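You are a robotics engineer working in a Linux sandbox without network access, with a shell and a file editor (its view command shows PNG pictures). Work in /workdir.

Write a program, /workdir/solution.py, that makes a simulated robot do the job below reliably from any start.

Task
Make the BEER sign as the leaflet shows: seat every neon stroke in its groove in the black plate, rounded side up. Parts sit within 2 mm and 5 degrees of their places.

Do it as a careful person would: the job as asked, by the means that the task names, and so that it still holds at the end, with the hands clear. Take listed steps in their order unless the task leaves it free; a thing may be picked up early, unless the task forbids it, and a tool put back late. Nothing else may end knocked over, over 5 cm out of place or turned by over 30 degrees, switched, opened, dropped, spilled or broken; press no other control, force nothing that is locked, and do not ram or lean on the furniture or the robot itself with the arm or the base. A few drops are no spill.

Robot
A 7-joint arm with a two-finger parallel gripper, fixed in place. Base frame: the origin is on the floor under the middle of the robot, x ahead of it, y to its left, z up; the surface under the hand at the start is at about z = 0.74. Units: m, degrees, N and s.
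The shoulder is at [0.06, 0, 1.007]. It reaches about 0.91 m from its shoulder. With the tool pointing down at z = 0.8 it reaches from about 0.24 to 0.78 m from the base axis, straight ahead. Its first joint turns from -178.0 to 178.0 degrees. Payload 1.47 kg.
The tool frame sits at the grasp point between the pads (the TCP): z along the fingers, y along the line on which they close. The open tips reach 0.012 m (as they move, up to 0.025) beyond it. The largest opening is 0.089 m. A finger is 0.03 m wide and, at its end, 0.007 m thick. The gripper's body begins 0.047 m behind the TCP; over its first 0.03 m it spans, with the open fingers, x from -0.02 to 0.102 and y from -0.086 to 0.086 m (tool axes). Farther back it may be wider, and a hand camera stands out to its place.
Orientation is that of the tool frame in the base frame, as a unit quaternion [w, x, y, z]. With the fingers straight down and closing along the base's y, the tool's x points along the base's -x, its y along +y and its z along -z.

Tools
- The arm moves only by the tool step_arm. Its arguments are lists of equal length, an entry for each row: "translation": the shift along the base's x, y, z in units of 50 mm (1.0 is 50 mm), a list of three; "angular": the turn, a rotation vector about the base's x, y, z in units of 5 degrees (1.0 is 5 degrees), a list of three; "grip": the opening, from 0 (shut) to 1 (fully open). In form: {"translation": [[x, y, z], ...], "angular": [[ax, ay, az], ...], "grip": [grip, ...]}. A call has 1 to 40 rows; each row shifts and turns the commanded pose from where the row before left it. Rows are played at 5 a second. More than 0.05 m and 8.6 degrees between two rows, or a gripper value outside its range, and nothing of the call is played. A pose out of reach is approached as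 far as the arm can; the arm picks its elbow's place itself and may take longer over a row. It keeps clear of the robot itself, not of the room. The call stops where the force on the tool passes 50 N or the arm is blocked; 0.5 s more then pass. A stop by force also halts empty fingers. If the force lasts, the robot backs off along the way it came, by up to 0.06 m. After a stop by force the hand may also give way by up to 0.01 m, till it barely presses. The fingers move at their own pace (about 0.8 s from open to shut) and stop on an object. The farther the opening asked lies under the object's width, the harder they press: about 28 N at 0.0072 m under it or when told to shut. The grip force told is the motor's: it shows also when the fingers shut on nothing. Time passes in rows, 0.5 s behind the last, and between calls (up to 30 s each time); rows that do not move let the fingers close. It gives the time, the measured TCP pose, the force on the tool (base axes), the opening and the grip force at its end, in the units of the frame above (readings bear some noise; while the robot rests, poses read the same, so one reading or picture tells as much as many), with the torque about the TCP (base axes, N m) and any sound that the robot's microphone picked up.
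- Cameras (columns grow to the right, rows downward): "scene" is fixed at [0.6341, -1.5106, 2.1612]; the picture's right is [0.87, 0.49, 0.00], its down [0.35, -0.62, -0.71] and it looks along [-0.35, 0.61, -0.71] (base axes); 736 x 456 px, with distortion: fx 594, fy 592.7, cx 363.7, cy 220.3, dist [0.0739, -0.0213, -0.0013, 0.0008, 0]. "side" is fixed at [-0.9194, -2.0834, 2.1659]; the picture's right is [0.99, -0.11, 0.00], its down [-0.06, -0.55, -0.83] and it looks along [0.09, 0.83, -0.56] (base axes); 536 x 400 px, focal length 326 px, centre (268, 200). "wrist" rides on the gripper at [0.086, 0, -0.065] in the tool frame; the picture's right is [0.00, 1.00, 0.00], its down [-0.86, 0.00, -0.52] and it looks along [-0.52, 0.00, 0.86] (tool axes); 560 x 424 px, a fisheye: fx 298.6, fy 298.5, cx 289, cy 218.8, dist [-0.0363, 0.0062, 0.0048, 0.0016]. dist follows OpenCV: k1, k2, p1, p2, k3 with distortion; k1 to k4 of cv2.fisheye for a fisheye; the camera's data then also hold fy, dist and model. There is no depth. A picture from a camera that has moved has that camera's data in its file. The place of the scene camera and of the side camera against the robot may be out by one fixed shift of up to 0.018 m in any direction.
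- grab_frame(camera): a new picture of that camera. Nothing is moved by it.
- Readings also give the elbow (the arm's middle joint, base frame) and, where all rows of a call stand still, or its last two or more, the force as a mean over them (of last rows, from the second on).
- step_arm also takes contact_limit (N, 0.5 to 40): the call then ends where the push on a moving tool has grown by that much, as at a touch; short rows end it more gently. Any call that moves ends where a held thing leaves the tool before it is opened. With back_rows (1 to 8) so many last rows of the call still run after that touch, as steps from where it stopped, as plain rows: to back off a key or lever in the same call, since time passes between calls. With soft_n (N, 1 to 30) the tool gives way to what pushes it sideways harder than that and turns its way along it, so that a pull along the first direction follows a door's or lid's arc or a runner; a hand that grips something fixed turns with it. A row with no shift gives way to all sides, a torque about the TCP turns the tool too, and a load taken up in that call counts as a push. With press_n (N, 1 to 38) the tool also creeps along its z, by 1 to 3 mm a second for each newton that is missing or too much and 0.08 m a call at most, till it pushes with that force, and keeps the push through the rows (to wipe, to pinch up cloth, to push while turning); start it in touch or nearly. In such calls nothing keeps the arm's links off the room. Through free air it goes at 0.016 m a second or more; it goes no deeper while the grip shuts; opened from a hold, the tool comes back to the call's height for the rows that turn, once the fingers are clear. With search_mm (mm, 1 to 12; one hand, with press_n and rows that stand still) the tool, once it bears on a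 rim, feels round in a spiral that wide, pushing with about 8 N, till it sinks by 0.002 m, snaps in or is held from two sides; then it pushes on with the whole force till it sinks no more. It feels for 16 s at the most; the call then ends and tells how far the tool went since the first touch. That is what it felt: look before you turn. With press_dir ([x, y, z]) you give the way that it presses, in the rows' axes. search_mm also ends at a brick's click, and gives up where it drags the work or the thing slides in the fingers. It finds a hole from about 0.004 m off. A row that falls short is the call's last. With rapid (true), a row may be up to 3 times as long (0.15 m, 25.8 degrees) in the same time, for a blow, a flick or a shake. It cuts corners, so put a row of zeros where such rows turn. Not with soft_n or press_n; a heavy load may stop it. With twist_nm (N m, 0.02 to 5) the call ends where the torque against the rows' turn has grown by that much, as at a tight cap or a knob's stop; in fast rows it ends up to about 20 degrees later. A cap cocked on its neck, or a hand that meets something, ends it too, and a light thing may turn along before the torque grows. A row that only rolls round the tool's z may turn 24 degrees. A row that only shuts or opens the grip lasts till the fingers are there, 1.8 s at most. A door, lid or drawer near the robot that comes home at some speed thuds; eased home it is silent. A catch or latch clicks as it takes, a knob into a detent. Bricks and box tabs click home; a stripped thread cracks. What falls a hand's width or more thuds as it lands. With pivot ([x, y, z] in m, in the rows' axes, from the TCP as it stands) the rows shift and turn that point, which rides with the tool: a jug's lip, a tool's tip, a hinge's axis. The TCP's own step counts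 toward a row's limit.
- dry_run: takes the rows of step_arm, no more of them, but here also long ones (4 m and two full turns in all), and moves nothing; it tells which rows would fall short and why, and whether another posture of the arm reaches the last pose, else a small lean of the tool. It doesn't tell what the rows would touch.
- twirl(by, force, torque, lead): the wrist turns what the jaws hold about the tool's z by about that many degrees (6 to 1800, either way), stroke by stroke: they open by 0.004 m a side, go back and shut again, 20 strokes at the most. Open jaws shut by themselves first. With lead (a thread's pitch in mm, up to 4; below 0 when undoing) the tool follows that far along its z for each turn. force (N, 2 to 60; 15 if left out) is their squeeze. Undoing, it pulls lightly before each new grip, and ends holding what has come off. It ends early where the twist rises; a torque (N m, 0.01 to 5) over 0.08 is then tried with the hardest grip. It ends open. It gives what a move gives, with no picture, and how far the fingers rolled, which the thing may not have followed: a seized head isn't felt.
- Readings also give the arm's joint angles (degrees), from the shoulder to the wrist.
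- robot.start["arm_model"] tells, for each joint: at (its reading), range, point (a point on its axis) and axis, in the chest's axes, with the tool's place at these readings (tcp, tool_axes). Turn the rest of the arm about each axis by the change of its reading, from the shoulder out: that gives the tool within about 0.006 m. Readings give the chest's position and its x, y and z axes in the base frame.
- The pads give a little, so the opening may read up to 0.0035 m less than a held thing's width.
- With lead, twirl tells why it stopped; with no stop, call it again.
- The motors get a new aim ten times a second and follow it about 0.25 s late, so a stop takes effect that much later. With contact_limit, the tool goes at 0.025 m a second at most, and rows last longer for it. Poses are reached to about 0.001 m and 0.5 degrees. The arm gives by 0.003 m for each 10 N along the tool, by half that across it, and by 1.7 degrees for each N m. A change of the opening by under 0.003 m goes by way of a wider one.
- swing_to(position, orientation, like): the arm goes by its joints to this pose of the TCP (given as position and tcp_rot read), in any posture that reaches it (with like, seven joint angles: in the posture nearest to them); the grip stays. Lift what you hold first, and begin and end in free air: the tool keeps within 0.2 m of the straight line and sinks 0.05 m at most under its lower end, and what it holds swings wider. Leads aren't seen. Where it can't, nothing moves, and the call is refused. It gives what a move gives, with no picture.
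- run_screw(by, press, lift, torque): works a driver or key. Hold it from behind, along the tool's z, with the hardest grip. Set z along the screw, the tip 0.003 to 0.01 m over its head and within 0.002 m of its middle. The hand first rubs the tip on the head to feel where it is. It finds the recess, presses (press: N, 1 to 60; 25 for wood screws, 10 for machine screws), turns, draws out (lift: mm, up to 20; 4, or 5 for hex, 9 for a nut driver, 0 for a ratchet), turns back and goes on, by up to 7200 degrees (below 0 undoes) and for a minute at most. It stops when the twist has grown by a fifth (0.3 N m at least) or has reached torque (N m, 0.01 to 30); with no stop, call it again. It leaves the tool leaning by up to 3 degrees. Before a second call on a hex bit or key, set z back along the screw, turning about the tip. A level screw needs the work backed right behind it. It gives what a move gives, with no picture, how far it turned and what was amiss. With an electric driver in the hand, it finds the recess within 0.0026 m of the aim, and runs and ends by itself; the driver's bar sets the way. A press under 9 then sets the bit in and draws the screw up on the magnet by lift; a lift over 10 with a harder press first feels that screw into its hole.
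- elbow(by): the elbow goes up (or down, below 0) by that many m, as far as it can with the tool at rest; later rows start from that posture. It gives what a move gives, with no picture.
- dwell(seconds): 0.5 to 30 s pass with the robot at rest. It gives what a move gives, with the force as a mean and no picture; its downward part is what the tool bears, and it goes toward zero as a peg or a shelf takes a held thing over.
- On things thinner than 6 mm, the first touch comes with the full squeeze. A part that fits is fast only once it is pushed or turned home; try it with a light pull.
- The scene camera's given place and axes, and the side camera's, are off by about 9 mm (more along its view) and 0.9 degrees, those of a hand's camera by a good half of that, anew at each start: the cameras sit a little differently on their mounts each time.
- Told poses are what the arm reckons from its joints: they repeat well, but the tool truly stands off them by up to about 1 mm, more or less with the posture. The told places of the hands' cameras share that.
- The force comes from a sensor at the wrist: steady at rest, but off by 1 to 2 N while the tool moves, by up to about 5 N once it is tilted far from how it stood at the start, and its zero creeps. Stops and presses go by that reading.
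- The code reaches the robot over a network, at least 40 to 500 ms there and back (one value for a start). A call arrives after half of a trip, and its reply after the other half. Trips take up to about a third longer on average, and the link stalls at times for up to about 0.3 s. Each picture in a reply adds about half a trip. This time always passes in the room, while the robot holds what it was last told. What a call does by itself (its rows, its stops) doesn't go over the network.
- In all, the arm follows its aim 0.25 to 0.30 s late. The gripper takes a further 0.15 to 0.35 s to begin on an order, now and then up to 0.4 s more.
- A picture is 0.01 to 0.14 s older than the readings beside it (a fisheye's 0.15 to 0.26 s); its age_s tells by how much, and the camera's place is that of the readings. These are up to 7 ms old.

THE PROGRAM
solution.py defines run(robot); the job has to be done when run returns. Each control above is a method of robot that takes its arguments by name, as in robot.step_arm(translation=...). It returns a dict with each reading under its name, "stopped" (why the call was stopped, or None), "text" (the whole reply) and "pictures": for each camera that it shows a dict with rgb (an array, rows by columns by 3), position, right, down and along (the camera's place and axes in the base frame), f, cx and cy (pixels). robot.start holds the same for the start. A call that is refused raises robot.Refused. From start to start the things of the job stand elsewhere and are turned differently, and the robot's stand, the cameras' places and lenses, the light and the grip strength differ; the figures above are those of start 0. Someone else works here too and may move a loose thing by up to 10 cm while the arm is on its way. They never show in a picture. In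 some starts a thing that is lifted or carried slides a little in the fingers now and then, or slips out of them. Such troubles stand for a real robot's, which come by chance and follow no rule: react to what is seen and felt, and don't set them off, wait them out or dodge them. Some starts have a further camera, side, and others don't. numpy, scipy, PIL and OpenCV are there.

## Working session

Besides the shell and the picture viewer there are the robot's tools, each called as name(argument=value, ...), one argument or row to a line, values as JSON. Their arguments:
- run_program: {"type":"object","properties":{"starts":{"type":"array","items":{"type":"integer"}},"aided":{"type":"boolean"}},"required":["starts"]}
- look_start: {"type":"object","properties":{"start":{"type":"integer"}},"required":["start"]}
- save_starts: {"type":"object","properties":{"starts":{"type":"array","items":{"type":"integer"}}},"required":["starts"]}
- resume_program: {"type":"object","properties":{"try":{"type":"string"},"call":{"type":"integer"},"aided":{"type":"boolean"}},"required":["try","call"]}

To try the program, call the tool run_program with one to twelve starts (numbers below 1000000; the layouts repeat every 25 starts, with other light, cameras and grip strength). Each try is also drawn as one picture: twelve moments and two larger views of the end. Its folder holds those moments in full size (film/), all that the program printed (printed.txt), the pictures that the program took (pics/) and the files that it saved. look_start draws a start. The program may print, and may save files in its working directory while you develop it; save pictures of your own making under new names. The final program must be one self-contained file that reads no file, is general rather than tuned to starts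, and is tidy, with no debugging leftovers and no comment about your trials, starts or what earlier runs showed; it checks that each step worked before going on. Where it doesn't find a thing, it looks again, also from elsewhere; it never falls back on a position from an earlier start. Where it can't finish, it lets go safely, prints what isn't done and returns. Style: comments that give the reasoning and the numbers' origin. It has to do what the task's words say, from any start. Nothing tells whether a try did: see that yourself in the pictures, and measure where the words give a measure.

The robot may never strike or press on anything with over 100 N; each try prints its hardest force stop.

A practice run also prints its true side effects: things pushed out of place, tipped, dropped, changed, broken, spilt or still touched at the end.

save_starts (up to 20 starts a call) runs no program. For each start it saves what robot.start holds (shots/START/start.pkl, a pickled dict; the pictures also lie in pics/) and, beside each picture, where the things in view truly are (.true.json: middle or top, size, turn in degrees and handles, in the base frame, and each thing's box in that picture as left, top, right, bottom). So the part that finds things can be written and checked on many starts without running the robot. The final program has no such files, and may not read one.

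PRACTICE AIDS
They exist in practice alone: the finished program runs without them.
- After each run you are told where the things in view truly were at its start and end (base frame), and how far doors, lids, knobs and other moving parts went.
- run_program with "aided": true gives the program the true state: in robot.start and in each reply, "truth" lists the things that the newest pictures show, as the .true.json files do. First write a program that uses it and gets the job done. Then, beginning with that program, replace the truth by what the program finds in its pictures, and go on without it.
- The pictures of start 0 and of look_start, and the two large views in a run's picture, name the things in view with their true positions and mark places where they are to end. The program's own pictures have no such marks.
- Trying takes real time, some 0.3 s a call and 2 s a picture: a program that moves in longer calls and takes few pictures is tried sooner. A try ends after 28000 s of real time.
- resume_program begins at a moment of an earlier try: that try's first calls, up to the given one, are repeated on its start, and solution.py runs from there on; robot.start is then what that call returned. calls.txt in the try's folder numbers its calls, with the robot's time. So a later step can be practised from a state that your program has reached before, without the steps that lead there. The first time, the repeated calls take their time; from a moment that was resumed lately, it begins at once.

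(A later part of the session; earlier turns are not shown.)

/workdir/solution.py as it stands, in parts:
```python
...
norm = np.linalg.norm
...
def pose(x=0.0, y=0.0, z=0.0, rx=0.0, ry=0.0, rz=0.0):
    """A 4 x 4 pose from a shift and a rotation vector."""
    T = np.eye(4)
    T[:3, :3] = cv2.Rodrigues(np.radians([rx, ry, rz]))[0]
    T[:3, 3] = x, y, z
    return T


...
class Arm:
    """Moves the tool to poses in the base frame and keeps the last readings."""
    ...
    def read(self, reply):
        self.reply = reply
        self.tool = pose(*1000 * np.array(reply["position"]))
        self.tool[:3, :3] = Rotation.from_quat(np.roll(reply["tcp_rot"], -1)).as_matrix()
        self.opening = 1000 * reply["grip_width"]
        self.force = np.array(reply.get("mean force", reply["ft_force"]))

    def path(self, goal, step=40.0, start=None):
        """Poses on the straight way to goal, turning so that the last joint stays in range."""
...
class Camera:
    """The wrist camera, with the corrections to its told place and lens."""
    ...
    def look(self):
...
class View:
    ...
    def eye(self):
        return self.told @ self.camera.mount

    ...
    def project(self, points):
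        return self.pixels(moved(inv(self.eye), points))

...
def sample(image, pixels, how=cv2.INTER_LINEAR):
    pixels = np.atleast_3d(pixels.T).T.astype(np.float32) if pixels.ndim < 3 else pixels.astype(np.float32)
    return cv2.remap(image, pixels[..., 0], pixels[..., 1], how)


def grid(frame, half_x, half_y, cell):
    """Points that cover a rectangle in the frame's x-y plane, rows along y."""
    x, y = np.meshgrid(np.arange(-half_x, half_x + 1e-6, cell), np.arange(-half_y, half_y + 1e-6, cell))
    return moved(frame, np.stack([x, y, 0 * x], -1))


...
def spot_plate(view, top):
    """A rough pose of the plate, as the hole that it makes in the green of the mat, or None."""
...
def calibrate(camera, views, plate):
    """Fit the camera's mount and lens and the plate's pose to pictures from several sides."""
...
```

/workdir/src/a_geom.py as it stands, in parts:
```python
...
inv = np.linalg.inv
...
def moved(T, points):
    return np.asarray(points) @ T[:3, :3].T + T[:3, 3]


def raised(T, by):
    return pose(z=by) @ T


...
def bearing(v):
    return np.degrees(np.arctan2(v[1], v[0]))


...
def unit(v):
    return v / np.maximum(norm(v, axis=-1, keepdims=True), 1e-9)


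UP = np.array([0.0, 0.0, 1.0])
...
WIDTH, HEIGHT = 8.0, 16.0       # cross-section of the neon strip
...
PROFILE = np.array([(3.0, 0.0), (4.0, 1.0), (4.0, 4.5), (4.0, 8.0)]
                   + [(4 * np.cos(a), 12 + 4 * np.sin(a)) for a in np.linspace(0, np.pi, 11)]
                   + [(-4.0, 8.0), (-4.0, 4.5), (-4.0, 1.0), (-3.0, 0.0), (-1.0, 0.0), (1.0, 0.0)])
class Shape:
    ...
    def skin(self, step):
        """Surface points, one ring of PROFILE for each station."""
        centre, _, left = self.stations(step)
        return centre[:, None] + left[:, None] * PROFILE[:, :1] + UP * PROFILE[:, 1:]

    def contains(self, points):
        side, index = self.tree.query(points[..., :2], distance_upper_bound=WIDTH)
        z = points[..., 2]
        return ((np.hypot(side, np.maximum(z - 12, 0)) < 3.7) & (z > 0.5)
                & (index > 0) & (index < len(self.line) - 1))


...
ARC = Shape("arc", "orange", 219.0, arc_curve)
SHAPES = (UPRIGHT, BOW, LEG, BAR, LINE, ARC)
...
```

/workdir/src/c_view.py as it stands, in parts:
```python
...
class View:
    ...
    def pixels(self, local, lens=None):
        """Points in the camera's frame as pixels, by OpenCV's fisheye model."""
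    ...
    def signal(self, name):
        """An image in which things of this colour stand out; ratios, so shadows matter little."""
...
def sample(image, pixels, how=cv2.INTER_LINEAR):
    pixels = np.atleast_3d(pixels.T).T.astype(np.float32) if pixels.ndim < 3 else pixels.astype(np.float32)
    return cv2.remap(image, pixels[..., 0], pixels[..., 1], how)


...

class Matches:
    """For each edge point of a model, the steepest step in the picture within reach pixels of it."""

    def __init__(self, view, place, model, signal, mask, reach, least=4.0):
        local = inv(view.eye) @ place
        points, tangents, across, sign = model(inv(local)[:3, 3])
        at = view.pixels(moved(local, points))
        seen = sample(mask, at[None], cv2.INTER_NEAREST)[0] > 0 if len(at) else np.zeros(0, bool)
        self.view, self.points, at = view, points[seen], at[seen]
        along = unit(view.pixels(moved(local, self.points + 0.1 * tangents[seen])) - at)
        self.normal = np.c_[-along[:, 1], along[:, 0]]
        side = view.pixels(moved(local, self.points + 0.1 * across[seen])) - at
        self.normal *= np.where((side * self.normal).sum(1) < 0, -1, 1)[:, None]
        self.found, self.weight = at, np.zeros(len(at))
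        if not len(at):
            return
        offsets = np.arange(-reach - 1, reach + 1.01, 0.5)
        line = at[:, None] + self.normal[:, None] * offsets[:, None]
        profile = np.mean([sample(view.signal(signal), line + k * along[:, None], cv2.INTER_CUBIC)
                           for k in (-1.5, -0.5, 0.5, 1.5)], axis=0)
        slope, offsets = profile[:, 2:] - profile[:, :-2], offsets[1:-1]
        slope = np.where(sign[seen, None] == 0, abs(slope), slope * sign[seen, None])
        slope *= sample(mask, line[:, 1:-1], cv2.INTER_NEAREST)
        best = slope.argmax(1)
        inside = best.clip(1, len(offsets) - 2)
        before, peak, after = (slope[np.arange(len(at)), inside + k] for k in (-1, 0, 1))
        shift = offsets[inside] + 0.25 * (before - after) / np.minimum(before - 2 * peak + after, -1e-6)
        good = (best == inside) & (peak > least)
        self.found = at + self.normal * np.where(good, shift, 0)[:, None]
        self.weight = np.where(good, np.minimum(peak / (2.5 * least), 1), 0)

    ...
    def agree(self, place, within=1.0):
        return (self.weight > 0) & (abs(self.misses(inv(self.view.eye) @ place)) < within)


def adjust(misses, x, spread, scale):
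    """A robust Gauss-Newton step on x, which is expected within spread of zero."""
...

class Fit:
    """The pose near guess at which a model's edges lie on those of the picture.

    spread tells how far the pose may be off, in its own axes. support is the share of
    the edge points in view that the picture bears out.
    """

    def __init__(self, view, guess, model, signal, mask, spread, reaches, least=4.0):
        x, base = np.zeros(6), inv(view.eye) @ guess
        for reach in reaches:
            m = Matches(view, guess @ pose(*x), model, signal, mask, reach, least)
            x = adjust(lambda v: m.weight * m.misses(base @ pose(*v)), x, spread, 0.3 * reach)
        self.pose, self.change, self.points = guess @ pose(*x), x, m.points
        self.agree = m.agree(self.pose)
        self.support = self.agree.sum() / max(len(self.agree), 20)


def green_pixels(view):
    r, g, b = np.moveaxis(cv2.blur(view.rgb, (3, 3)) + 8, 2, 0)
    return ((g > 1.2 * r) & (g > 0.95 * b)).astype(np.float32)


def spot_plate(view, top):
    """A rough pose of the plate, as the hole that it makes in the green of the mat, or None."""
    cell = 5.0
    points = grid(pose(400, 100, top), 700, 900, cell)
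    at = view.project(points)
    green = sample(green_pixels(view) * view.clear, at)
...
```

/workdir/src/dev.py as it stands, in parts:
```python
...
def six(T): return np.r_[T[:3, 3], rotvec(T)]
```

```bash
cd /workdir; ls runs; for d in runs/00[7-9]* runs/01*; do echo $d; grep -v '^$' $d/printed.txt | cut -c1-220; done
```

```text
003_start0
004_start0
005_start0
006_start0
007_start1
007_start12
007_start4
007_start6
007_start7
007_start9
runs/007_start1
[0] first [465. -10. 752.   0.   0.  90.]
[4] second [450. -25. 752.   0.   0.  90.]
[16] cal [458.18 -19.42 751.41   0.    -0.05 -89.8 ] 0.9 [-4.5  -5.47 -2.24 -0.12 -0.05 -0.69] [-0.38  0.24  0.48  0.02]
[18] 0 [-11.8, -5.4, 9.9, 132.5, 1.3, 27.9, -0.8]
[20] 0 [3.8, 3.5, 23.6, 122.7, -2.8, 29.2, 1.9]
[22] 0 [12.8, 9.6, 39.9, 117.4, -11.1, 30.6, 7.5]
[24] 0 [19.2, -41.2, 23.8, 158.5, 26.8, 37.3, -19.6]
[26] 0 [-10.6, -61.8, 5.2, 161.1, 5.4, 70.9, -5.3]
[28] 0 [-39.5, -31.4, -7.0, 155.3, -6.6, 30.9, 4.8]
[30] 0 [-40.0, 13.8, -14.3, 109.6, 6.2, 32.2, -4.2]
[32] 0 [-25.6, 6.8, -4.5, 118.4, 1.0, 29.9, -0.6]
runs/007_start12
[0] first [340. 375. 752.   0.   0. 135.]
[4] second [335. 385. 752.   0.   0. 132.]
[16] cal [338.54 383.24 751.62  -0.01  -0.02 -44.96] 0.92 [ 2.32  1.97 -5.83 -0.13  0.54 -0.13] [-0.13  0.23  0.24 -0.06]
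[18] 0 [38.3, 8.2, 13.7, 116.9, -3.3, 30.1, 2.4]
[20] 0 [59.3, 24.0, 19.8, 96.1, -13.4, 36.6, 8.4]
[22] 0 [76.8, 32.1, 25.9, 85.4, -20.4, 41.3, 12.2]
[24] 0 [61.6, -13.7, 27.8, 139.3, 13.7, 28.5, -10.4]
[26] 0 [47.8, -47.6, 8.9, 164.1, 11.1, 38.4, -8.0]
[28] 0 [14.9, -32.0, -1.0, 155.6, -0.6, 31.6, 0.1]
[30] 0 [8.6, 9.0, -7.4, 115.8, 1.9, 30.2, -1.3]
[32] 0 [21.0, 11.0, 4.2, 113.0, -1.7, 31.1, 1.2]
runs/007_start4
[0] first [555. -25. 752.   0.   0.  90.]
[4] second [555. -15. 752.   0.   0.  90.]
[16] cal [557.86 -19.89 751.14   0.01   0.09 -89.79] 0.89 [ 5.41 -1.28 -2.35 -0.14  0.12  0.1 ] [-0.94  0.45  0.54  0.01]
[18] 0 [-10.1, 13.0, 8.9, 110.2, -3.8, 32.2, 2.7]
[20] 0 [7.2, 20.6, 18.3, 100.9, -10.3, 34.9, 6.4]
[22] 0 [22.3, 21.5, 25.9, 100.8, -15.3, 35.4, 10.0]
[24] 0 [14.9, -21.3, 19.8, 146.6, 14.5, 29.0, -10.6]
[26] 0 [-8.9, -40.7, 6.3, 160.8, 7.6, 34.9, -5.9]
[28] 0 [-33.2, -14.6, -4.8, 141.9, -2.6, 28.0, 1.8]
[30] 0 [-38.8, 25.6, -9.9, 93.0, 6.8, 36.7, -3.8]
[32] 0 [-23.8, 23.1, -2.8, 95.9, 1.6, 36.3, -0.8]
runs/007_start6
[0] first [445. 340. 752.   0.   0. 135.]
[4] second [440. 350. 752.   0.   0. 135.]
[16] cal [445.15 347.48 751.48  -0.08  -0.06 -44.95] 0.88 [ 2.15 -1.54  2.11 -0.33  0.38 -0.06] [-0.6   0.41  0.66  0.03]
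[18] 0 [31.8, 16.7, 12.1, 105.5, -6.6, 33.4, 4.6]
[20] 0 [49.0, 24.2, 21.3, 96.1, -14.0, 36.9, 8.9]
[22] 0 [63.4, 24.3, 29.3, 97.7, -19.0, 36.9, 11.9]
[24] 0 [55.9, -18.4, 21.7, 144.1, 14.4, 28.5, -10.7]
[26] 0 [34.2, -35.4, 7.6, 157.6, 8.4, 32.6, -6.1]
[28] 0 [10.6, -11.0, -3.0, 138.3, -1.2, 27.7, 0.9]
[30] 0 [4.0, 29.1, -6.8, 86.8, 4.7, 39.3, -2.7]
[32] 0 [18.4, 27.2, 0.8, 89.7, -0.6, 38.1, 0.7]
runs/007_start7
[0] first [405. 380. 752.   0.   0. 135.]
[4] second [410. 380. 752.   0.   0. 135.]
[16] cal [409.37 380.54 751.98  -0.02  -0.06 -45.09] 0.89 [ 0.4   1.91  3.52 -0.04  0.03 -0.  ] [-0.1   0.01  0.63 -0.04]
[18] 0 [39.8, 16.1, 7.7, 106.1, -4.1, 33.0, 2.8]
[20] 0 [56.8, 27.3, 16.9, 90.7, -11.8, 38.5, 7.1]
[22] 0 [74.3, 29.8, 21.5, 87.7, -16.1, 40.2, 9.9]
[24] 0 [60.9, -12.8, 21.0, 139.3, 9.7, 27.5, -7.1]
[26] 0 [43.5, -35.7, 4.8, 157.9, 5.1, 32.8, -4.0]
[28] 0 [18.1, -17.0, -6.3, 143.8, -3.4, 28.3, 2.4]
[30] 0 [11.0, 21.8, -11.4, 98.1, 6.6, 35.5, -4.0]
[32] 0 [24.5, 22.6, -2.3, 96.5, 1.1, 36.0, -0.5]
runs/007_start9
[0] first [405. 130. 752.   0.   0.  90.]
[4] second [410. 130. 752.   0.   0.  90.]
[16] cal [410.28 131.47 753.28   0.     0.   -89.59] 0.94 [ 0.81  1.26 -5.29 -0.58  0.18 -0.15] [-1.06  0.48  0.7   0.07]
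[18] 0 [4.2, -11.4, 10.0, 138.4, 3.5, 28.1, -2.7]
[20] 0 [18.4, 12.1, 23.6, 112.5, -8.2, 31.6, 5.7]
[22] 0 [38.9, 28.5, 28.2, 91.1, -20.2, 39.5, 12.1]
[24] 0 [30.9, -20.7, 28.2, 144.5, 18.7, 29.8, -13.8]
[26] 10 [16.9, -64.4, 7.1, 161.5, 8.0, 72.8, -7.9]
[28] 0 [-21.2, -61.3, -8.5, 160.4, -9.4, 70.9, 9.4]
[30] 0 [-24.6, -14.8, -23.0, 140.6, -11.7, 28.4, 8.3]
[32] 0 [-7.4, -13.1, -11.0, 139.9, -4.6, 28.1, 3.5]
runs/01*grep: runs/01*/printed.txt: No such file or directory
```

```bash
cd /workdir; cat > rp.py <<'EOF'
"""offline replay helpers"""
import pickle,cv2,numpy as np,sys,importlib.util
np.set_printoptions(precision=2,suppress=True,linewidth=200)
def load(path='solution.py'):
    sp=importlib.util.spec_from_file_location('sol',path); m=importlib.util.module_from_spec(sp); sys.modules['sol']=m; sp.loader.exec_module(m); return m
def fat(x):
    x=dict(x); x['pictures']={c:{**p,'rgb':cv2.imdecode(p['rgb'],1)} for c,p in x.get('pictures',{}).items()}; return x
class End(BaseException): pass
class Replay:
    class Refused(Exception): pass
    def __init__(s,d,stop=None):
        s.all=pickle.load(open(f'runs/{d}/rec.pkl','rb')); s.start=fat(s.all[0][2]); s.log=s.all[:1]; s.stop=stop or len(s.all)
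    def __getattr__(s,n):
        def f(**k):
            i=len(s.log)
            if i>=min(s.stop,len(s.all)): raise End()
            if s.all[i][0]!=n: print('diverged at',i,n,s.all[i][0]); raise End()
            s.log.append(s.all[i])
            if isinstance(s.all[i][2],str): raise s.Refused(s.all[i][2])
            return fat(s.all[i][2])
        return f
class Rec:
    """calibrated access to the pictures of a run"""
    def __init__(s,S,d,ncal=7):
        import os
        s.S=S; s.r=Replay(d); S._R=s.r; s.arm=S.Arm(s.r); s.cam=S.Camera(s.arm); s.ids=[i for i,l in enumerate(s.r.all) if l[0]=='grab_frame']
        f=f'runs/{d}/cal.pkl'
        if not os.path.exists(f):
            V=[s.view(i) for i in s.ids[:ncal]]; p=S.calibrate(s.cam,V,S.spot_plate(V[0],752))[0]; pickle.dump((p,s.cam.mount,s.cam.lens,s.cam.tools),open(f,'wb'))
        s.plate,s.cam.mount,s.cam.lens,s.cam.tools=pickle.load(open(f,'rb'))
    def view(s,i):
        j=i
        while s.r.all[j][0] in('grab_frame','dry_run') or isinstance(s.r.all[j][2],str): j-=1
        s.arm.read(s.r.all[j][2]); s.r.log=s.r.all[:i]; return s.cam.look()
def save(ims,cols,name='v/a.png'):
    h=max(i.shape[0] for i in ims); w=max(i.shape[1] for i in ims)
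    ims=[np.pad(np.dstack([i]*3) if i.ndim==2 else i,((0,h-i.shape[0]),(0,w-i.shape[1]),(0,0))) for i in ims]
    ims=ims+[ims[0]*0]*(-len(ims)%cols)
    cv2.imwrite(name,np.vstack([np.hstack(ims[i:i+cols]) for i in range(0,len(ims),cols)])[:,:,::-1].clip(0,255).astype(np.uint8))
EOF
cat > t4.py <<'EOF'
from rp import *
S=load(); out=[]
for d in (1,4,6,9,12,7):
    R=Rec(S,f'007_start{d}'); G=S.grid(R.plate@S.pose(0,90,-10),720,360,1.5)[::-1]
    best=np.full(G.shape[:2],1e9); im=np.zeros(G.shape)
    for i in R.ids[7:]:
        v=R.view(i); at=v.project(G); dist=np.linalg.norm(G-v.eye[:3,3],axis=2)+1e9*(S.sample(v.clear,at,cv2.INTER_NEAREST)==0)
        k=dist<best; im[k]=S.sample(v.rgb,at)[k]; best=np.minimum(best,dist)
    out.append(im)
save(out,2)
EOF
python3 t4.py
```

```text
(no output)
```

View /workdir/v/a.png

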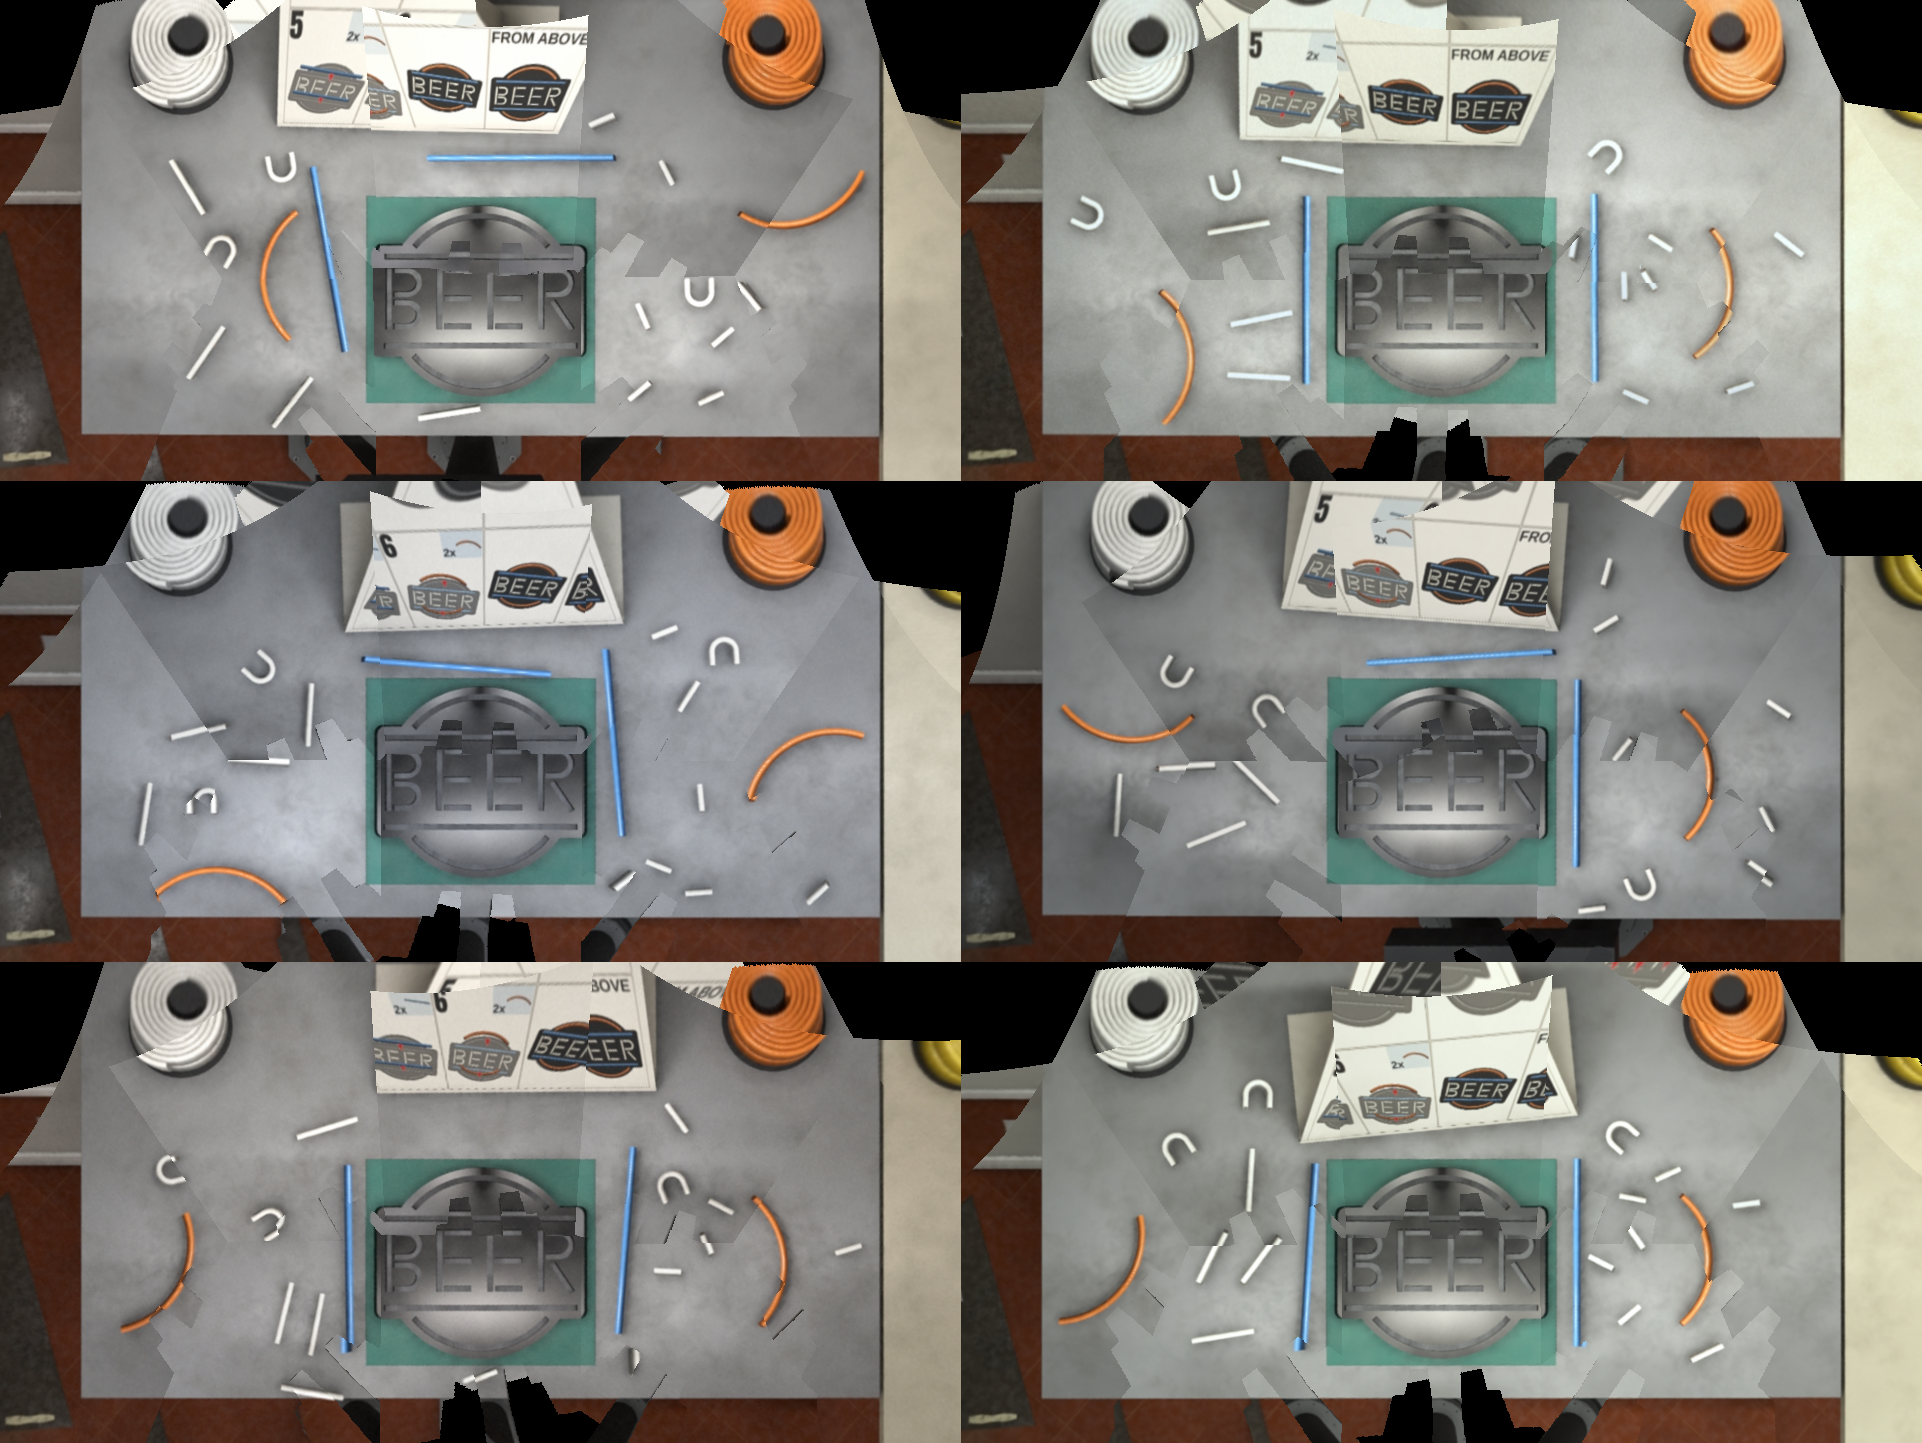

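```bash
cd /workdir; python3 - <<'EOF'
s=open('src/c_view.py').read()
a=s.index('class Fit:'); b=s.index('def green_pixels')
s=s[:a]+'''class Fit:
    """The pose near guess at which a model's edges lie on those of one or more pictures.

    spread tells how far the pose may be off, in its own axes. support is the share of
    the edge points in view that the pictures bear out.
    """

    def __init__(self, views, masks, guess, model, signal, spread, reaches, least=4.0):
        # A seventh unknown takes up that blur and shading make a thing look fatter or thinner.
        x, spread = np.zeros(7), np.r_[spread, 0.5]

        def misses(m, v):
            return m.misses(inv(m.view.eye) @ guess @ pose(*v[:6])) + v[6] * m.sign

        for reach in reaches:
            found = [Matches(view, guess @ pose(*x[:6]), model, signal, mask, reach, least)
                     for view, mask in zip(views, masks)]
            x = adjust(lambda v: np.concatenate([m.weight * misses(m, v) for m in found]),
                       x, spread, 0.3 * reach)
        self.pose, self.change = guess @ pose(*x[:6]), x
        self.points = np.concatenate([m.points for m in found])
        self.sign = np.concatenate([m.sign for m in found])
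        self.agree = np.concatenate([(m.weight > 0) & (abs(misses(m, x)) < 1.2) for m in found])
        self.support = self.agree.sum() / max(len(self.agree), 15)


'''+s[b:]
s=s.replace("self.view, self.points, at = view, points[seen], at[seen]","self.view, self.points, self.sign, at = view, points[seen], sign[seen], at[seen]")
s=s.replace("""    pixels = np.atleast_3d(pixels.T).T.astype(np.float32) if pixels.ndim < 3 else pixels.astype(np.float32)
""","""    pixels = pixels.astype(np.float32)
""")
s=s.replace('''class Matches:''','''def stroke_edges(shape):
    """The edge model of a stroke: its two sides as seen from the eye, and its cut ends."""
    centre, along, left = shape.stations(2.0)
    rings = shape.skin(2.0)
    stations = np.arange(1, len(centre) - 1)

    def edges(eye):
        spot = np.c_[((eye - centre) * left).sum(1), np.full(len(centre), eye[2])][stations, None]
        to_rim, to_middle = PROFILE - spot, [0, HEIGHT / 2] - spot
        angle = np.arctan2(to_middle[..., 0] * to_rim[..., 1] - to_middle[..., 1] * to_rim[..., 0],
                           (to_middle * to_rim).sum(2))
        one, other = rings[stations, angle.argmin(1)], rings[stations, angle.argmax(1)]
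        falls = -np.ones(len(stations))
        parts = [(one, along[stations], one - other, falls), (other, along[stations], other - one, falls)]
        for end, outward in ((0, -along[0]), (-1, along[-1])):
            ring, onward = rings[end], np.roll(rings[end], -1, 0)
            points, tangents = (ring + onward) / 2, unit(onward - ring)
            sight = unit(eye - points)
            skin_shows = (sight * np.cross(tangents, along[end])).sum(1) > 0.1
            # A cut face is duller than the skin, but may be lighter or darker than what is behind it.
            use = (skin_shows | (sight @ outward > 0.25)) & (abs((sight * tangents).sum(1)) < 0.85)
            parts.append((points[use], tangents[use], np.tile(outward, (use.sum(), 1)), -1.0 * skin_shows[use]))
        parts = [np.concatenate(column) for column in zip(*parts)]
        if shape.straight:
            return parts
        rays = parts[0][:, None] + unit(eye - parts[0])[:, None] * np.arange(3, 40, 3)[:, None]
        free = ~shape.contains(rays).any(1)
        return [column[free] for column in parts]

    return edges


EDGES = {shape: stroke_edges(shape) for shape in SHAPES}


class Matches:''')
open('src/c_view.py','w').write(s)
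EOF
cat > src/d_find.py <<'EOF'
# ---------------------------------------------------------------------------
# Finding the leaflet and the loose strokes
# ---------------------------------------------------------------------------

def disc(diameter):
    return cv2.getStructuringElement(cv2.MORPH_ELLIPSE, (diameter, diameter))


def spot_leaflet(view, table):
    """The middle of the leaflet's foot, a bright edge 420 long behind the plate, or None."""
    best = (0.0, None)
    for turn in np.arange(-20, 20.1, 0.5):
        points = grid(table @ pose(0, 270, 4, rz=turn), 400, 130, 2.0)
        at = view.project(points)
        bright = cv2.blur(sample(view.signal("white"), at), (3, 3))
        seen = cv2.erode(sample(view.clear, at, cv2.INTER_NEAREST), disc(9))
        step = np.clip(np.roll(bright, -2, 0) - np.roll(bright, 2, 0), -10, 40) * seen
        step[:3] = step[-3:] = 0
        score = cv2.blur(step, (211, 1), borderType=cv2.BORDER_CONSTANT)
        if score.max() > best[0]:
            best = (score.max(), pose(*points.reshape(-1, 3)[score.argmax()] - 4 * UP,
                                      rz=bearing(table[:3, 0]) + turn))
    return best[1] if best[0] > 15 else None


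def patches(view, frame, half):
    """Narrow white, blue or orange patches in a square of the frame's plane.

    Each is (colour, its points at 1 mm spacing, whether all of it is in view).
    """
    points = grid(frame, half, half, 1.0)
    at = view.project(points)
    seen = sample(view.clear, at, cv2.INTER_NEAREST)
    border = cv2.erode(seen, disc(7), borderValue=0) == 0
    for colour, least in (("white", 7), ("blue", 25), ("orange", 25)):
        level = cv2.GaussianBlur(sample(view.signal(colour), at), (0, 0), 1.0)
        # The ground is what is left when things under 27 wide are taken away; closing
        # first makes one broad thing of a reel's turns.
        ground = cv2.morphologyEx(cv2.morphologyEx(level, cv2.MORPH_CLOSE, disc(5)), cv2.MORPH_OPEN, disc(27))
        rise = (level - ground) * seen
        # Cut each patch at half of its own height, which gives its true ends.
        mask = (rise > least) & (rise > 0.5 * cv2.dilate(rise, disc(15)))
        mask = cv2.morphologyEx(mask.astype(np.uint8), cv2.MORPH_OPEN, disc(3))
        count, labels, stats, _ = cv2.connectedComponentsWithStats(mask)
        for label in range(1, count):
            x, y, w, h, area = stats[label]
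            if 110 < area < 9000:
                window = np.s_[y:y + h, x:x + w]
                own = labels[window] == label
                yield colour, points[window][own], not border[window][own].any()


def lay_over(shape, patch, floor):
    """The pose in which a shape standing at height floor best covers a patch, and the mean miss."""
    middle = patch[:, :2].mean(0)
    spots = patch[::len(patch) // 150 + 1, :2] - middle
    tree, line = cKDTree(patch[:, :2] - middle), (shape.line - shape.middle)[::4, :2]

    def miss(turn):
        R = pose(rz=turn)[:2, :2]
        outside = np.maximum(shape.tree.query(spots @ R + shape.middle[:2])[0] - WIDTH / 2, 0)
        return outside.mean() + tree.query(line @ R.T)[0].mean()

    axis = bearing(np.linalg.eigh(np.cov(patch[:, :2].T))[1][:, 1])
    turns = [axis] if shape.straight else [axis, axis + 180] if shape is ARC else range(0, 360, 10)
    turn = min(turns, key=miss)
    return pose(*middle, floor, rz=turn) @ pose(*-shape.middle), miss(turn)


def end_support(shape, fit):
    """The share of borne-out points at the worse of the cut ends in view; None if none is."""
    index = shape.tree.query(fit.points[:, :2])[1]
    ends = [fit.agree[(index == end) & (fit.sign != 0)] for end in (0, len(shape.line) - 1)]
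    return min((end.mean() for end in ends if len(end) >= 4), default=None)


STANDING = (5, 5, 0.05, 0.05, 0.05, 8)      # a stroke on a level surface can only shift and turn


def identify(view, colour, patch, floor):
    """Which stroke stands where this patch is: (shape, pose, merit), or None."""
    found = []
    for shape in SHAPES:
        if shape.colour == colour:
            guess, miss = lay_over(shape, patch, floor)
            if miss < 3:
                fit = Fit([view], [view.clear], guess, EDGES[shape], colour, STANDING, (4, 3, 2), 2.5)
                ends = end_support(shape, fit) or 0
                if fit.support > 0.55 and ends > 0.3:
                    found.append((shape, fit.pose, fit.support + ends / 2))
    return max(found, key=lambda f: f[2], default=None)


EOF
cat > mk.sh <<'EOF'
#!/bin/bash
# mk.sh main.py : development build
cat src/a_geom.py src/b_arm.py src/c_view.py src/d_find.py "$@" src/dev.py > solution.py
EOF
chmod +x mk.sh; ./mk.sh src/x1.py
cat > t4.py <<'EOF'
from rp import *
import time
S=load(); out=[]
for d in (1,4,6,9,12,7):
    R=Rec(S,f'007_start{d}'); table=S.raised(R.plate,-12)
    T={}
    for l in R.r.all:
        for t in l[2].get('truth',[]): T[tuple(t['centre'])]=t
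    T=list(T.values()); C=np.array([t['centre'][:2] for t in T])*1e3; hit=np.zeros(len(T),int); E=[]; t0=time.time(); M=[]
    print(d,'leaflet',S.six(S.inv(table)@S.spot_leaflet(R.view(R.ids[7]),table)))
    for i in R.ids[7:]:
        v=R.view(i); im=v.rgb.copy()
        for col,pts,whole in S.patches(v,S.pose(*v.eye[:2,3],table[2,3]+13),300):
            q=v.project(pts).astype(int); r=S.identify(v,col,pts,table[2,3]) if whole else None
            im[q[:,1].clip(0,423),q[:,0].clip(0,559)]=(0,255,0) if r else (255,0,0) if whole else (255,255,0)
            if r:
                c=S.moved(r[1],[1.25,0,0] if r[0] is S.BOW else [0,-21.4,0] if r[0] is S.ARC else [0,0,0])[:2]; e=np.linalg.norm(C-c,axis=1); k=e.argmin()
                if e[k]<5 and r[0].name in T[k]['name']: hit[k]+=1; E.append(e[k]); M.append(r[2])
                else: print('  wrong',i,r[0].name,round(r[2],2),S.moved(S.inv(table),r[1][:3,3]),T[k]['name'],e[k].round(1))
        if d==4: out.append(im)
    print('  hits',hit,'err',np.mean(E).round(2),np.max(E).round(2),'merit',np.percentile(M,[0,10,50]),time.time()-t0)
save(out[:6],3)
EOF
python3 t4.py
```

```text
1 leaflet [-98.44 254.57   0.    -0.03   0.03  -1.5 ]
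  wrong 18 bar 0.98 [112.95  26.51  -0.08] grooved black plate 115.0
  wrong 18 bar 0.9 [-279.51  306.56   -0.03] white neon bow 111.4
  wrong 20 bar 0.93 [-111.89  300.11   -0.12] beer sign leaflet 55.6
  wrong 24 bar 1.12 [-37.09 -38.63   0.04] grooved black plate 55.3
  wrong 24 bar 0.98 [-36.05   2.86   0.02] grooved black plate 36.7
  wrong 26 leg 0.94 [117.25 -24.53  -0.05] grooved black plate 119.6
  wrong 26 bar 0.86 [-105.52   -6.12    0.06] grooved black plate 106.4
  wrong 28 bow 0.86 [115.25  23.26  -0.08] grooved black plate 117.9
  wrong 28 bar 1.02 [115.71 -22.61  -0.05] grooved black plate 117.7
  wrong 28 bar 1.0 [ 45.24 -41.43  -0.  ] grooved black plate 62.2
  wrong 28 bar 0.98 [44.84 -0.11 -0.02] grooved black plate 44.3
  wrong 28 bar 0.97 [44.61 41.06 -0.05] grooved black plate 59.0
  wrong 30 leg 0.9 [276.5  189.23  -0.26] short white neon bar 4.6
  wrong 32 bar 0.93 [407.19 306.6   -0.4 ] short white neon bar 171.1
  wrong 32 bar 1.09 [ 21.2  302.5   -0.19] long blue neon line 97.5
  hits [0 0 0 0 1 1 2 1 1 2 0 1 0 1 2 1 1 2 0 0 0 0] err 1.87 2.89 merit [0.85 1.1  1.49] 5.045148611068726
4 leaflet [-94.61 235.65   0.     0.05  -0.06  -1.  ]
  wrong 18 bar 0.92 [-256.74  285.72   -0.02] white neon upright 101.5
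  wrong 20 bar 0.98 [-152.3   286.33    0.1 ] white neon upright 95.2
  wrong 20 leg 0.92 [-412.22  302.6    -0.18] white neon bow 158.3
  wrong 22 upright 0.92 [-667.34 -227.42   -0.96] orange neon arc 309.3
  wrong 24 bar 1.18 [-38.49 -39.34  -0.08] grooved black plate 56.7
  wrong 26 bar 0.87 [ 256.46 -324.69   -0.02] short white neon bar 188.3
  wrong 26 leg 0.85 [ 222.04 -293.     -0.03] short white neon bar 168.6
  wrong 26 bar 1.13 [39.44 39.29  0.08] grooved black plate 54.1
  wrong 26 bar 1.13 [-32.67  39.17   0.  ] grooved black plate 49.5
  wrong 26 bow 0.97 [-107.88   24.13   -0.1 ] long blue neon line 98.4
  wrong 28 bar 0.86 [ 195.52 -213.45    0.02] short white neon bar 121.8
  wrong 28 bow 1.1 [115.16  23.31   0.15] short white neon bar 104.0
  wrong 28 bar 1.04 [ 44.14 -41.37   0.01] grooved black plate 61.9
  wrong 28 bar 0.97 [43.78 -0.03  0.05] grooved black plate 43.7
  wrong 28 bar 0.97 [44.   41.42  0.09] grooved black plate 58.9
  wrong 28 upright 0.74 [16.77 -3.42  0.01] grooved black plate 17.6
  wrong 32 leg 1.35 [308.87  33.48   0.38] short white neon bar 2.8
  wrong 32 bar 0.76 [ 47.51 282.78   0.32] white neon bow 214.1
  hits [1 0 1 1 2 2 1 0 0 1 0 3 2 0 2 2 1 0 0] err 2.82 4.66 merit [0.84 0.97 1.46] 3.8954617977142334
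6 leaflet [  5.39 230.17   0.     0.05   0.09   2.  ]
  wrong 18 bar 1.01 [112.97  26.39  -0.15] long blue neon line 95.2
  wrong 18 leg 0.96 [223.08 288.63  -0.09] short white neon bar 86.6
  wrong 18 bar 1.03 [200.17 302.43  -0.05] short white neon bar 112.1
  wrong 18 bar 0.84 [173.16 286.68  -0.02] short white neon bar 123.2
  wrong 18 bar 1.02 [ 73.82 286.6    0.13] long blue neon line 160.9
  wrong 18 leg 1.22 [ 74.68 302.46   0.14] long blue neon line 173.2
  wrong 18 bow 1.07 [-334.49  168.21    0.64] white neon bow 5.9
  wrong 20 bar 0.9 [-129.14  276.27    0.42] long blue neon line 138.6
  wrong 24 bar 1.17 [ 35.69 -39.55  -0.09] long blue neon line 193.2
  wrong 24 bar 1.18 [-38.17 -40.07   0.02] long blue neon line 211.5
  wrong 24 bar 0.94 [-36.38   1.72   0.06] long blue neon line 169.7
  wrong 26 bar 1.13 [39.78 39.53 -0.03] long blue neon line 153.4
  wrong 26 bar 1.13 [-32.32  39.46   0.08] long blue neon line 132.1
  wrong 28 bow 0.95 [116.53  23.99  -0.16] long blue neon line 91.5
  wrong 28 bar 1.02 [ 46.15 -40.76  -0.1 ] long blue neon line 184.8
  wrong 28 leg 0.98 [279.61 225.22  -0.23] short white neon bar 4.4
  wrong 28 upright 0.73 [18.74 -2.91 -0.03] long blue neon line 183.5
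  wrong 28 bar 0.94 [45.78  0.44 -0.07] long blue neon line 167.2
  wrong 28 bar 1.04 [-26.74 -40.52   0.01] long blue neon line 212.3
  wrong 28 bar 1.03 [46.28 41.62 -0.03] long blue neon line 155.0
  wrong 32 leg 0.77 [146.97 264.41   0.  ] short white neon bar 137.5
  wrong 32 bar 0.75 [164.74 285.35  -0.01] short white neon bar 129.7
  wrong 32 bar 0.93 [111.48 306.56   0.09] short white neon bar 186.7
  wrong 32 bar 0.81 [ 89.43 283.93   0.1 ] long blue neon line 170.4
  wrong 32 arc 1.5 [469.08  54.62  -0.66] short white neon bar 162.2
  hits [2 0 0 1 1 2 2 3 0 0 0 1 2 2 2 1 0] err 1.56 4.43 merit [0.86 0.89 1.22] 4.0671610832214355
9 leaflet [-32.16 240.17   0.    -0.    -0.    -4.  ]
  wrong 18 upright 1.01 [157.7  295.68   0.  ] short white neon bar 94.8
  wrong 18 bar 0.9 [155.41 280.73   0.  ] short white neon bar 100.0
  wrong 18 bar 1.08 [129.86 282.88   0.  ] short white neon bar 124.4
  wrong 18 bar 1.26 [ 32.39 308.95  -0.01] beer sign leaflet 61.2
  wrong 20 bar 0.95 [-20.17 285.55  -0.01] beer sign leaflet 51.4
  wrong 20 leg 1.0 [-36.14 290.14  -0.01] beer sign leaflet 48.8
  wrong 20 bar 0.73 [-56.59 296.11  -0.01] beer sign leaflet 53.4
  wrong 20 bar 1.14 [-73.93 302.38  -0.01] beer sign leaflet 62.3
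  wrong 24 bar 1.16 [-37.19 -38.55  -0.  ] grooved black plate 54.4
  wrong 24 bar 0.96 [-35.93   3.    -0.  ] grooved black plate 37.5
  wrong 24 bow 1.2 [-399.1   167.51   -0.03] white neon bow 6.5
  wrong 26 leg 0.89 [116.92 -24.66   0.01] long blue neon line 97.3
  wrong 28 leg 1.41 [271.93  55.73   0.02] short white neon bar 4.4
  wrong 28 bow 0.95 [115.91  21.84   0.01] long blue neon line 89.8
  wrong 28 bar 0.95 [115.87 -23.46   0.01] long blue neon line 97.8
  wrong 28 bar 1.04 [ 45.63 -42.44   0.  ] grooved black plate 61.0
  wrong 28 bar 0.94 [45.5  -1.33  0.  ] grooved black plate 44.0
  wrong 28 bar 0.94 [45.85 39.92  0.  ] grooved black plate 59.9
  wrong 32 leg 0.94 [122.48 276.83   0.  ] long blue neon line 126.6
  wrong 32 bar 0.87 [99.04 67.03  0.  ] grooved black plate 118.5
  wrong 32 leg 0.96 [ 72.85 280.21  -0.  ] long blue neon line 101.5
  hits [0 1 1 0 1 2 0 1 0 1 0 1 0 0 1 2 2 0 0 0 0] err 2.08 3.1 merit [0.88 0.89 1.27] 3.8430378437042236
12 leaflet [ 56.14 254.49   0.     0.     0.03   0.5 ]
  wrong 18 bar 1.0 [226.58 308.43  -0.09] white neon leg 117.7
  wrong 18 bar 0.97 [136.31 333.55  -0.05] white neon leg 199.9
  wrong 18 bar 0.88 [136.33 318.72  -0.05] white neon leg 191.4
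  wrong 22 upright 0.9 [-666.72 -230.8     0.29] orange neon arc 285.4
  wrong 24 bar 1.19 [ 35.42 -40.16  -0.02] short white neon bar 131.0
  wrong 24 bar 1.15 [-38.27 -40.31   0.02] short white neon bar 135.8
  wrong 24 bar 0.92 [-112.75   -4.8     0.05] long blue neon line 85.4
  wrong 26 leg 0.85 [285.17 -13.85  -0.13] short white neon bar 3.5
  wrong 26 bow 1.13 [112.62  22.02  -0.05] long blue neon line 107.8
  wrong 26 bar 1.13 [39.92 39.37 -0.02] long blue neon line 181.3
  wrong 26 bar 1.13 [-32.03  39.11   0.02] long blue neon line 168.8
  wrong 26 bow 0.93 [-107.22   24.09    0.05] long blue neon line 93.3
  wrong 28 leg 1.28 [   2.44 -168.31   -0.01] short white neon bar 5.0
  wrong 28 bow 0.99 [116.43  24.34  -0.05] long blue neon line 103.8
  wrong 28 bar 0.98 [ 45.94 -40.25  -0.02] short white neon bar 133.6
  wrong 28 bar 0.98 [45.69  0.9  -0.02] short white neon bar 173.3
  wrong 28 bar 1.02 [-26.72 -40.1    0.01] short white neon bar 132.5
  wrong 28 bar 0.92 [45.54 42.09 -0.02] long blue neon line 175.9
  wrong 32 bar 0.99 [407.48 306.99  -0.17] white neon leg 145.3
  wrong 32 bar 0.82 [169.14 316.24  -0.07] white neon leg 163.4
  wrong 32 upright 1.05 [175.46 334.1   -0.07] white neon leg 170.6
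  wrong 32 leg 0.77 [ 71.8  319.29  -0.02] white neon leg 248.1
  hits [0 0 1 1 0 2 3 0 1 0 1 2 2 0 1 1 3 0] err 1.84 4.72 merit [0.89 0.95 1.45] 3.750044822692871
7 leaflet [ -5.24 199.17   0.    -0.     0.07   5.5 ]
  wrong 18 leg 0.85 [342.57 130.41  -0.41] short white neon bar 7.0
  wrong 18 bow 1.09 [274.81 188.99  -0.34] white neon bow 6.3
  wrong 18 bar 0.87 [203.3  263.3   -0.27] white neon bow 96.6
  wrong 18 bar 0.8 [184.45 277.75  -0.25] white neon bow 120.0
  wrong 18 bar 1.0 [-215.14  222.37    0.21] white neon bow 68.1
  wrong 20 bar 1.06 [-141.9   229.99    0.13] white neon bow 136.5
  wrong 20 bar 0.8 [-474.37  291.3     0.5 ] white neon bow 141.7
  wrong 24 bar 1.21 [ 33.67 -40.55  -0.03] grooved black plate 54.2
  wrong 24 bar 1.18 [-39.11 -40.67   0.05] grooved black plate 57.1
  wrong 24 bar 0.94 [-37.8    0.83   0.04] grooved black plate 37.2
  wrong 26 bow 0.96 [112.14  22.06  -0.13] long blue neon line 91.9
  wrong 26 bar 0.95 [39.54 39.21 -0.05] grooved black plate 55.1
  wrong 26 bar 1.13 [-32.55  39.02   0.03] grooved black plate 49.3
  wrong 26 bow 0.87 [-107.46   24.01    0.12] long blue neon line 95.5
  wrong 28 bow 0.76 [115.82  24.34  -0.14] long blue neon line 88.4
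  wrong 28 bar 0.98 [ 46.1  -40.19  -0.05] grooved black plate 62.6
  wrong 28 bar 0.97 [45.67  0.97 -0.05] grooved black plate 46.3
  wrong 28 bar 1.0 [-26.58 -40.14   0.04] grooved black plate 49.1
  wrong 28 leg 0.92 [40.6  42.21 -0.05] grooved black plate 57.9
  wrong 32 leg 0.78 [135.48 243.4   -0.19] white neon bow 142.2
  wrong 32 leg 0.9 [ 99.56 262.13  -0.15] white neon bow 182.5
  wrong 32 bar 0.98 [ 77.47 258.75  -0.12] white neon bow 201.9
  wrong 32 bar 0.77 [ 30.88 258.28  -0.07] white neon bow 246.2
  hits [1 1 0 2 1 0 1 1 1 0 2 0 3 0 0 0 2 0 0] err 1.73 3.14 merit [1.   1.1  1.34] 3.864807605743408
```

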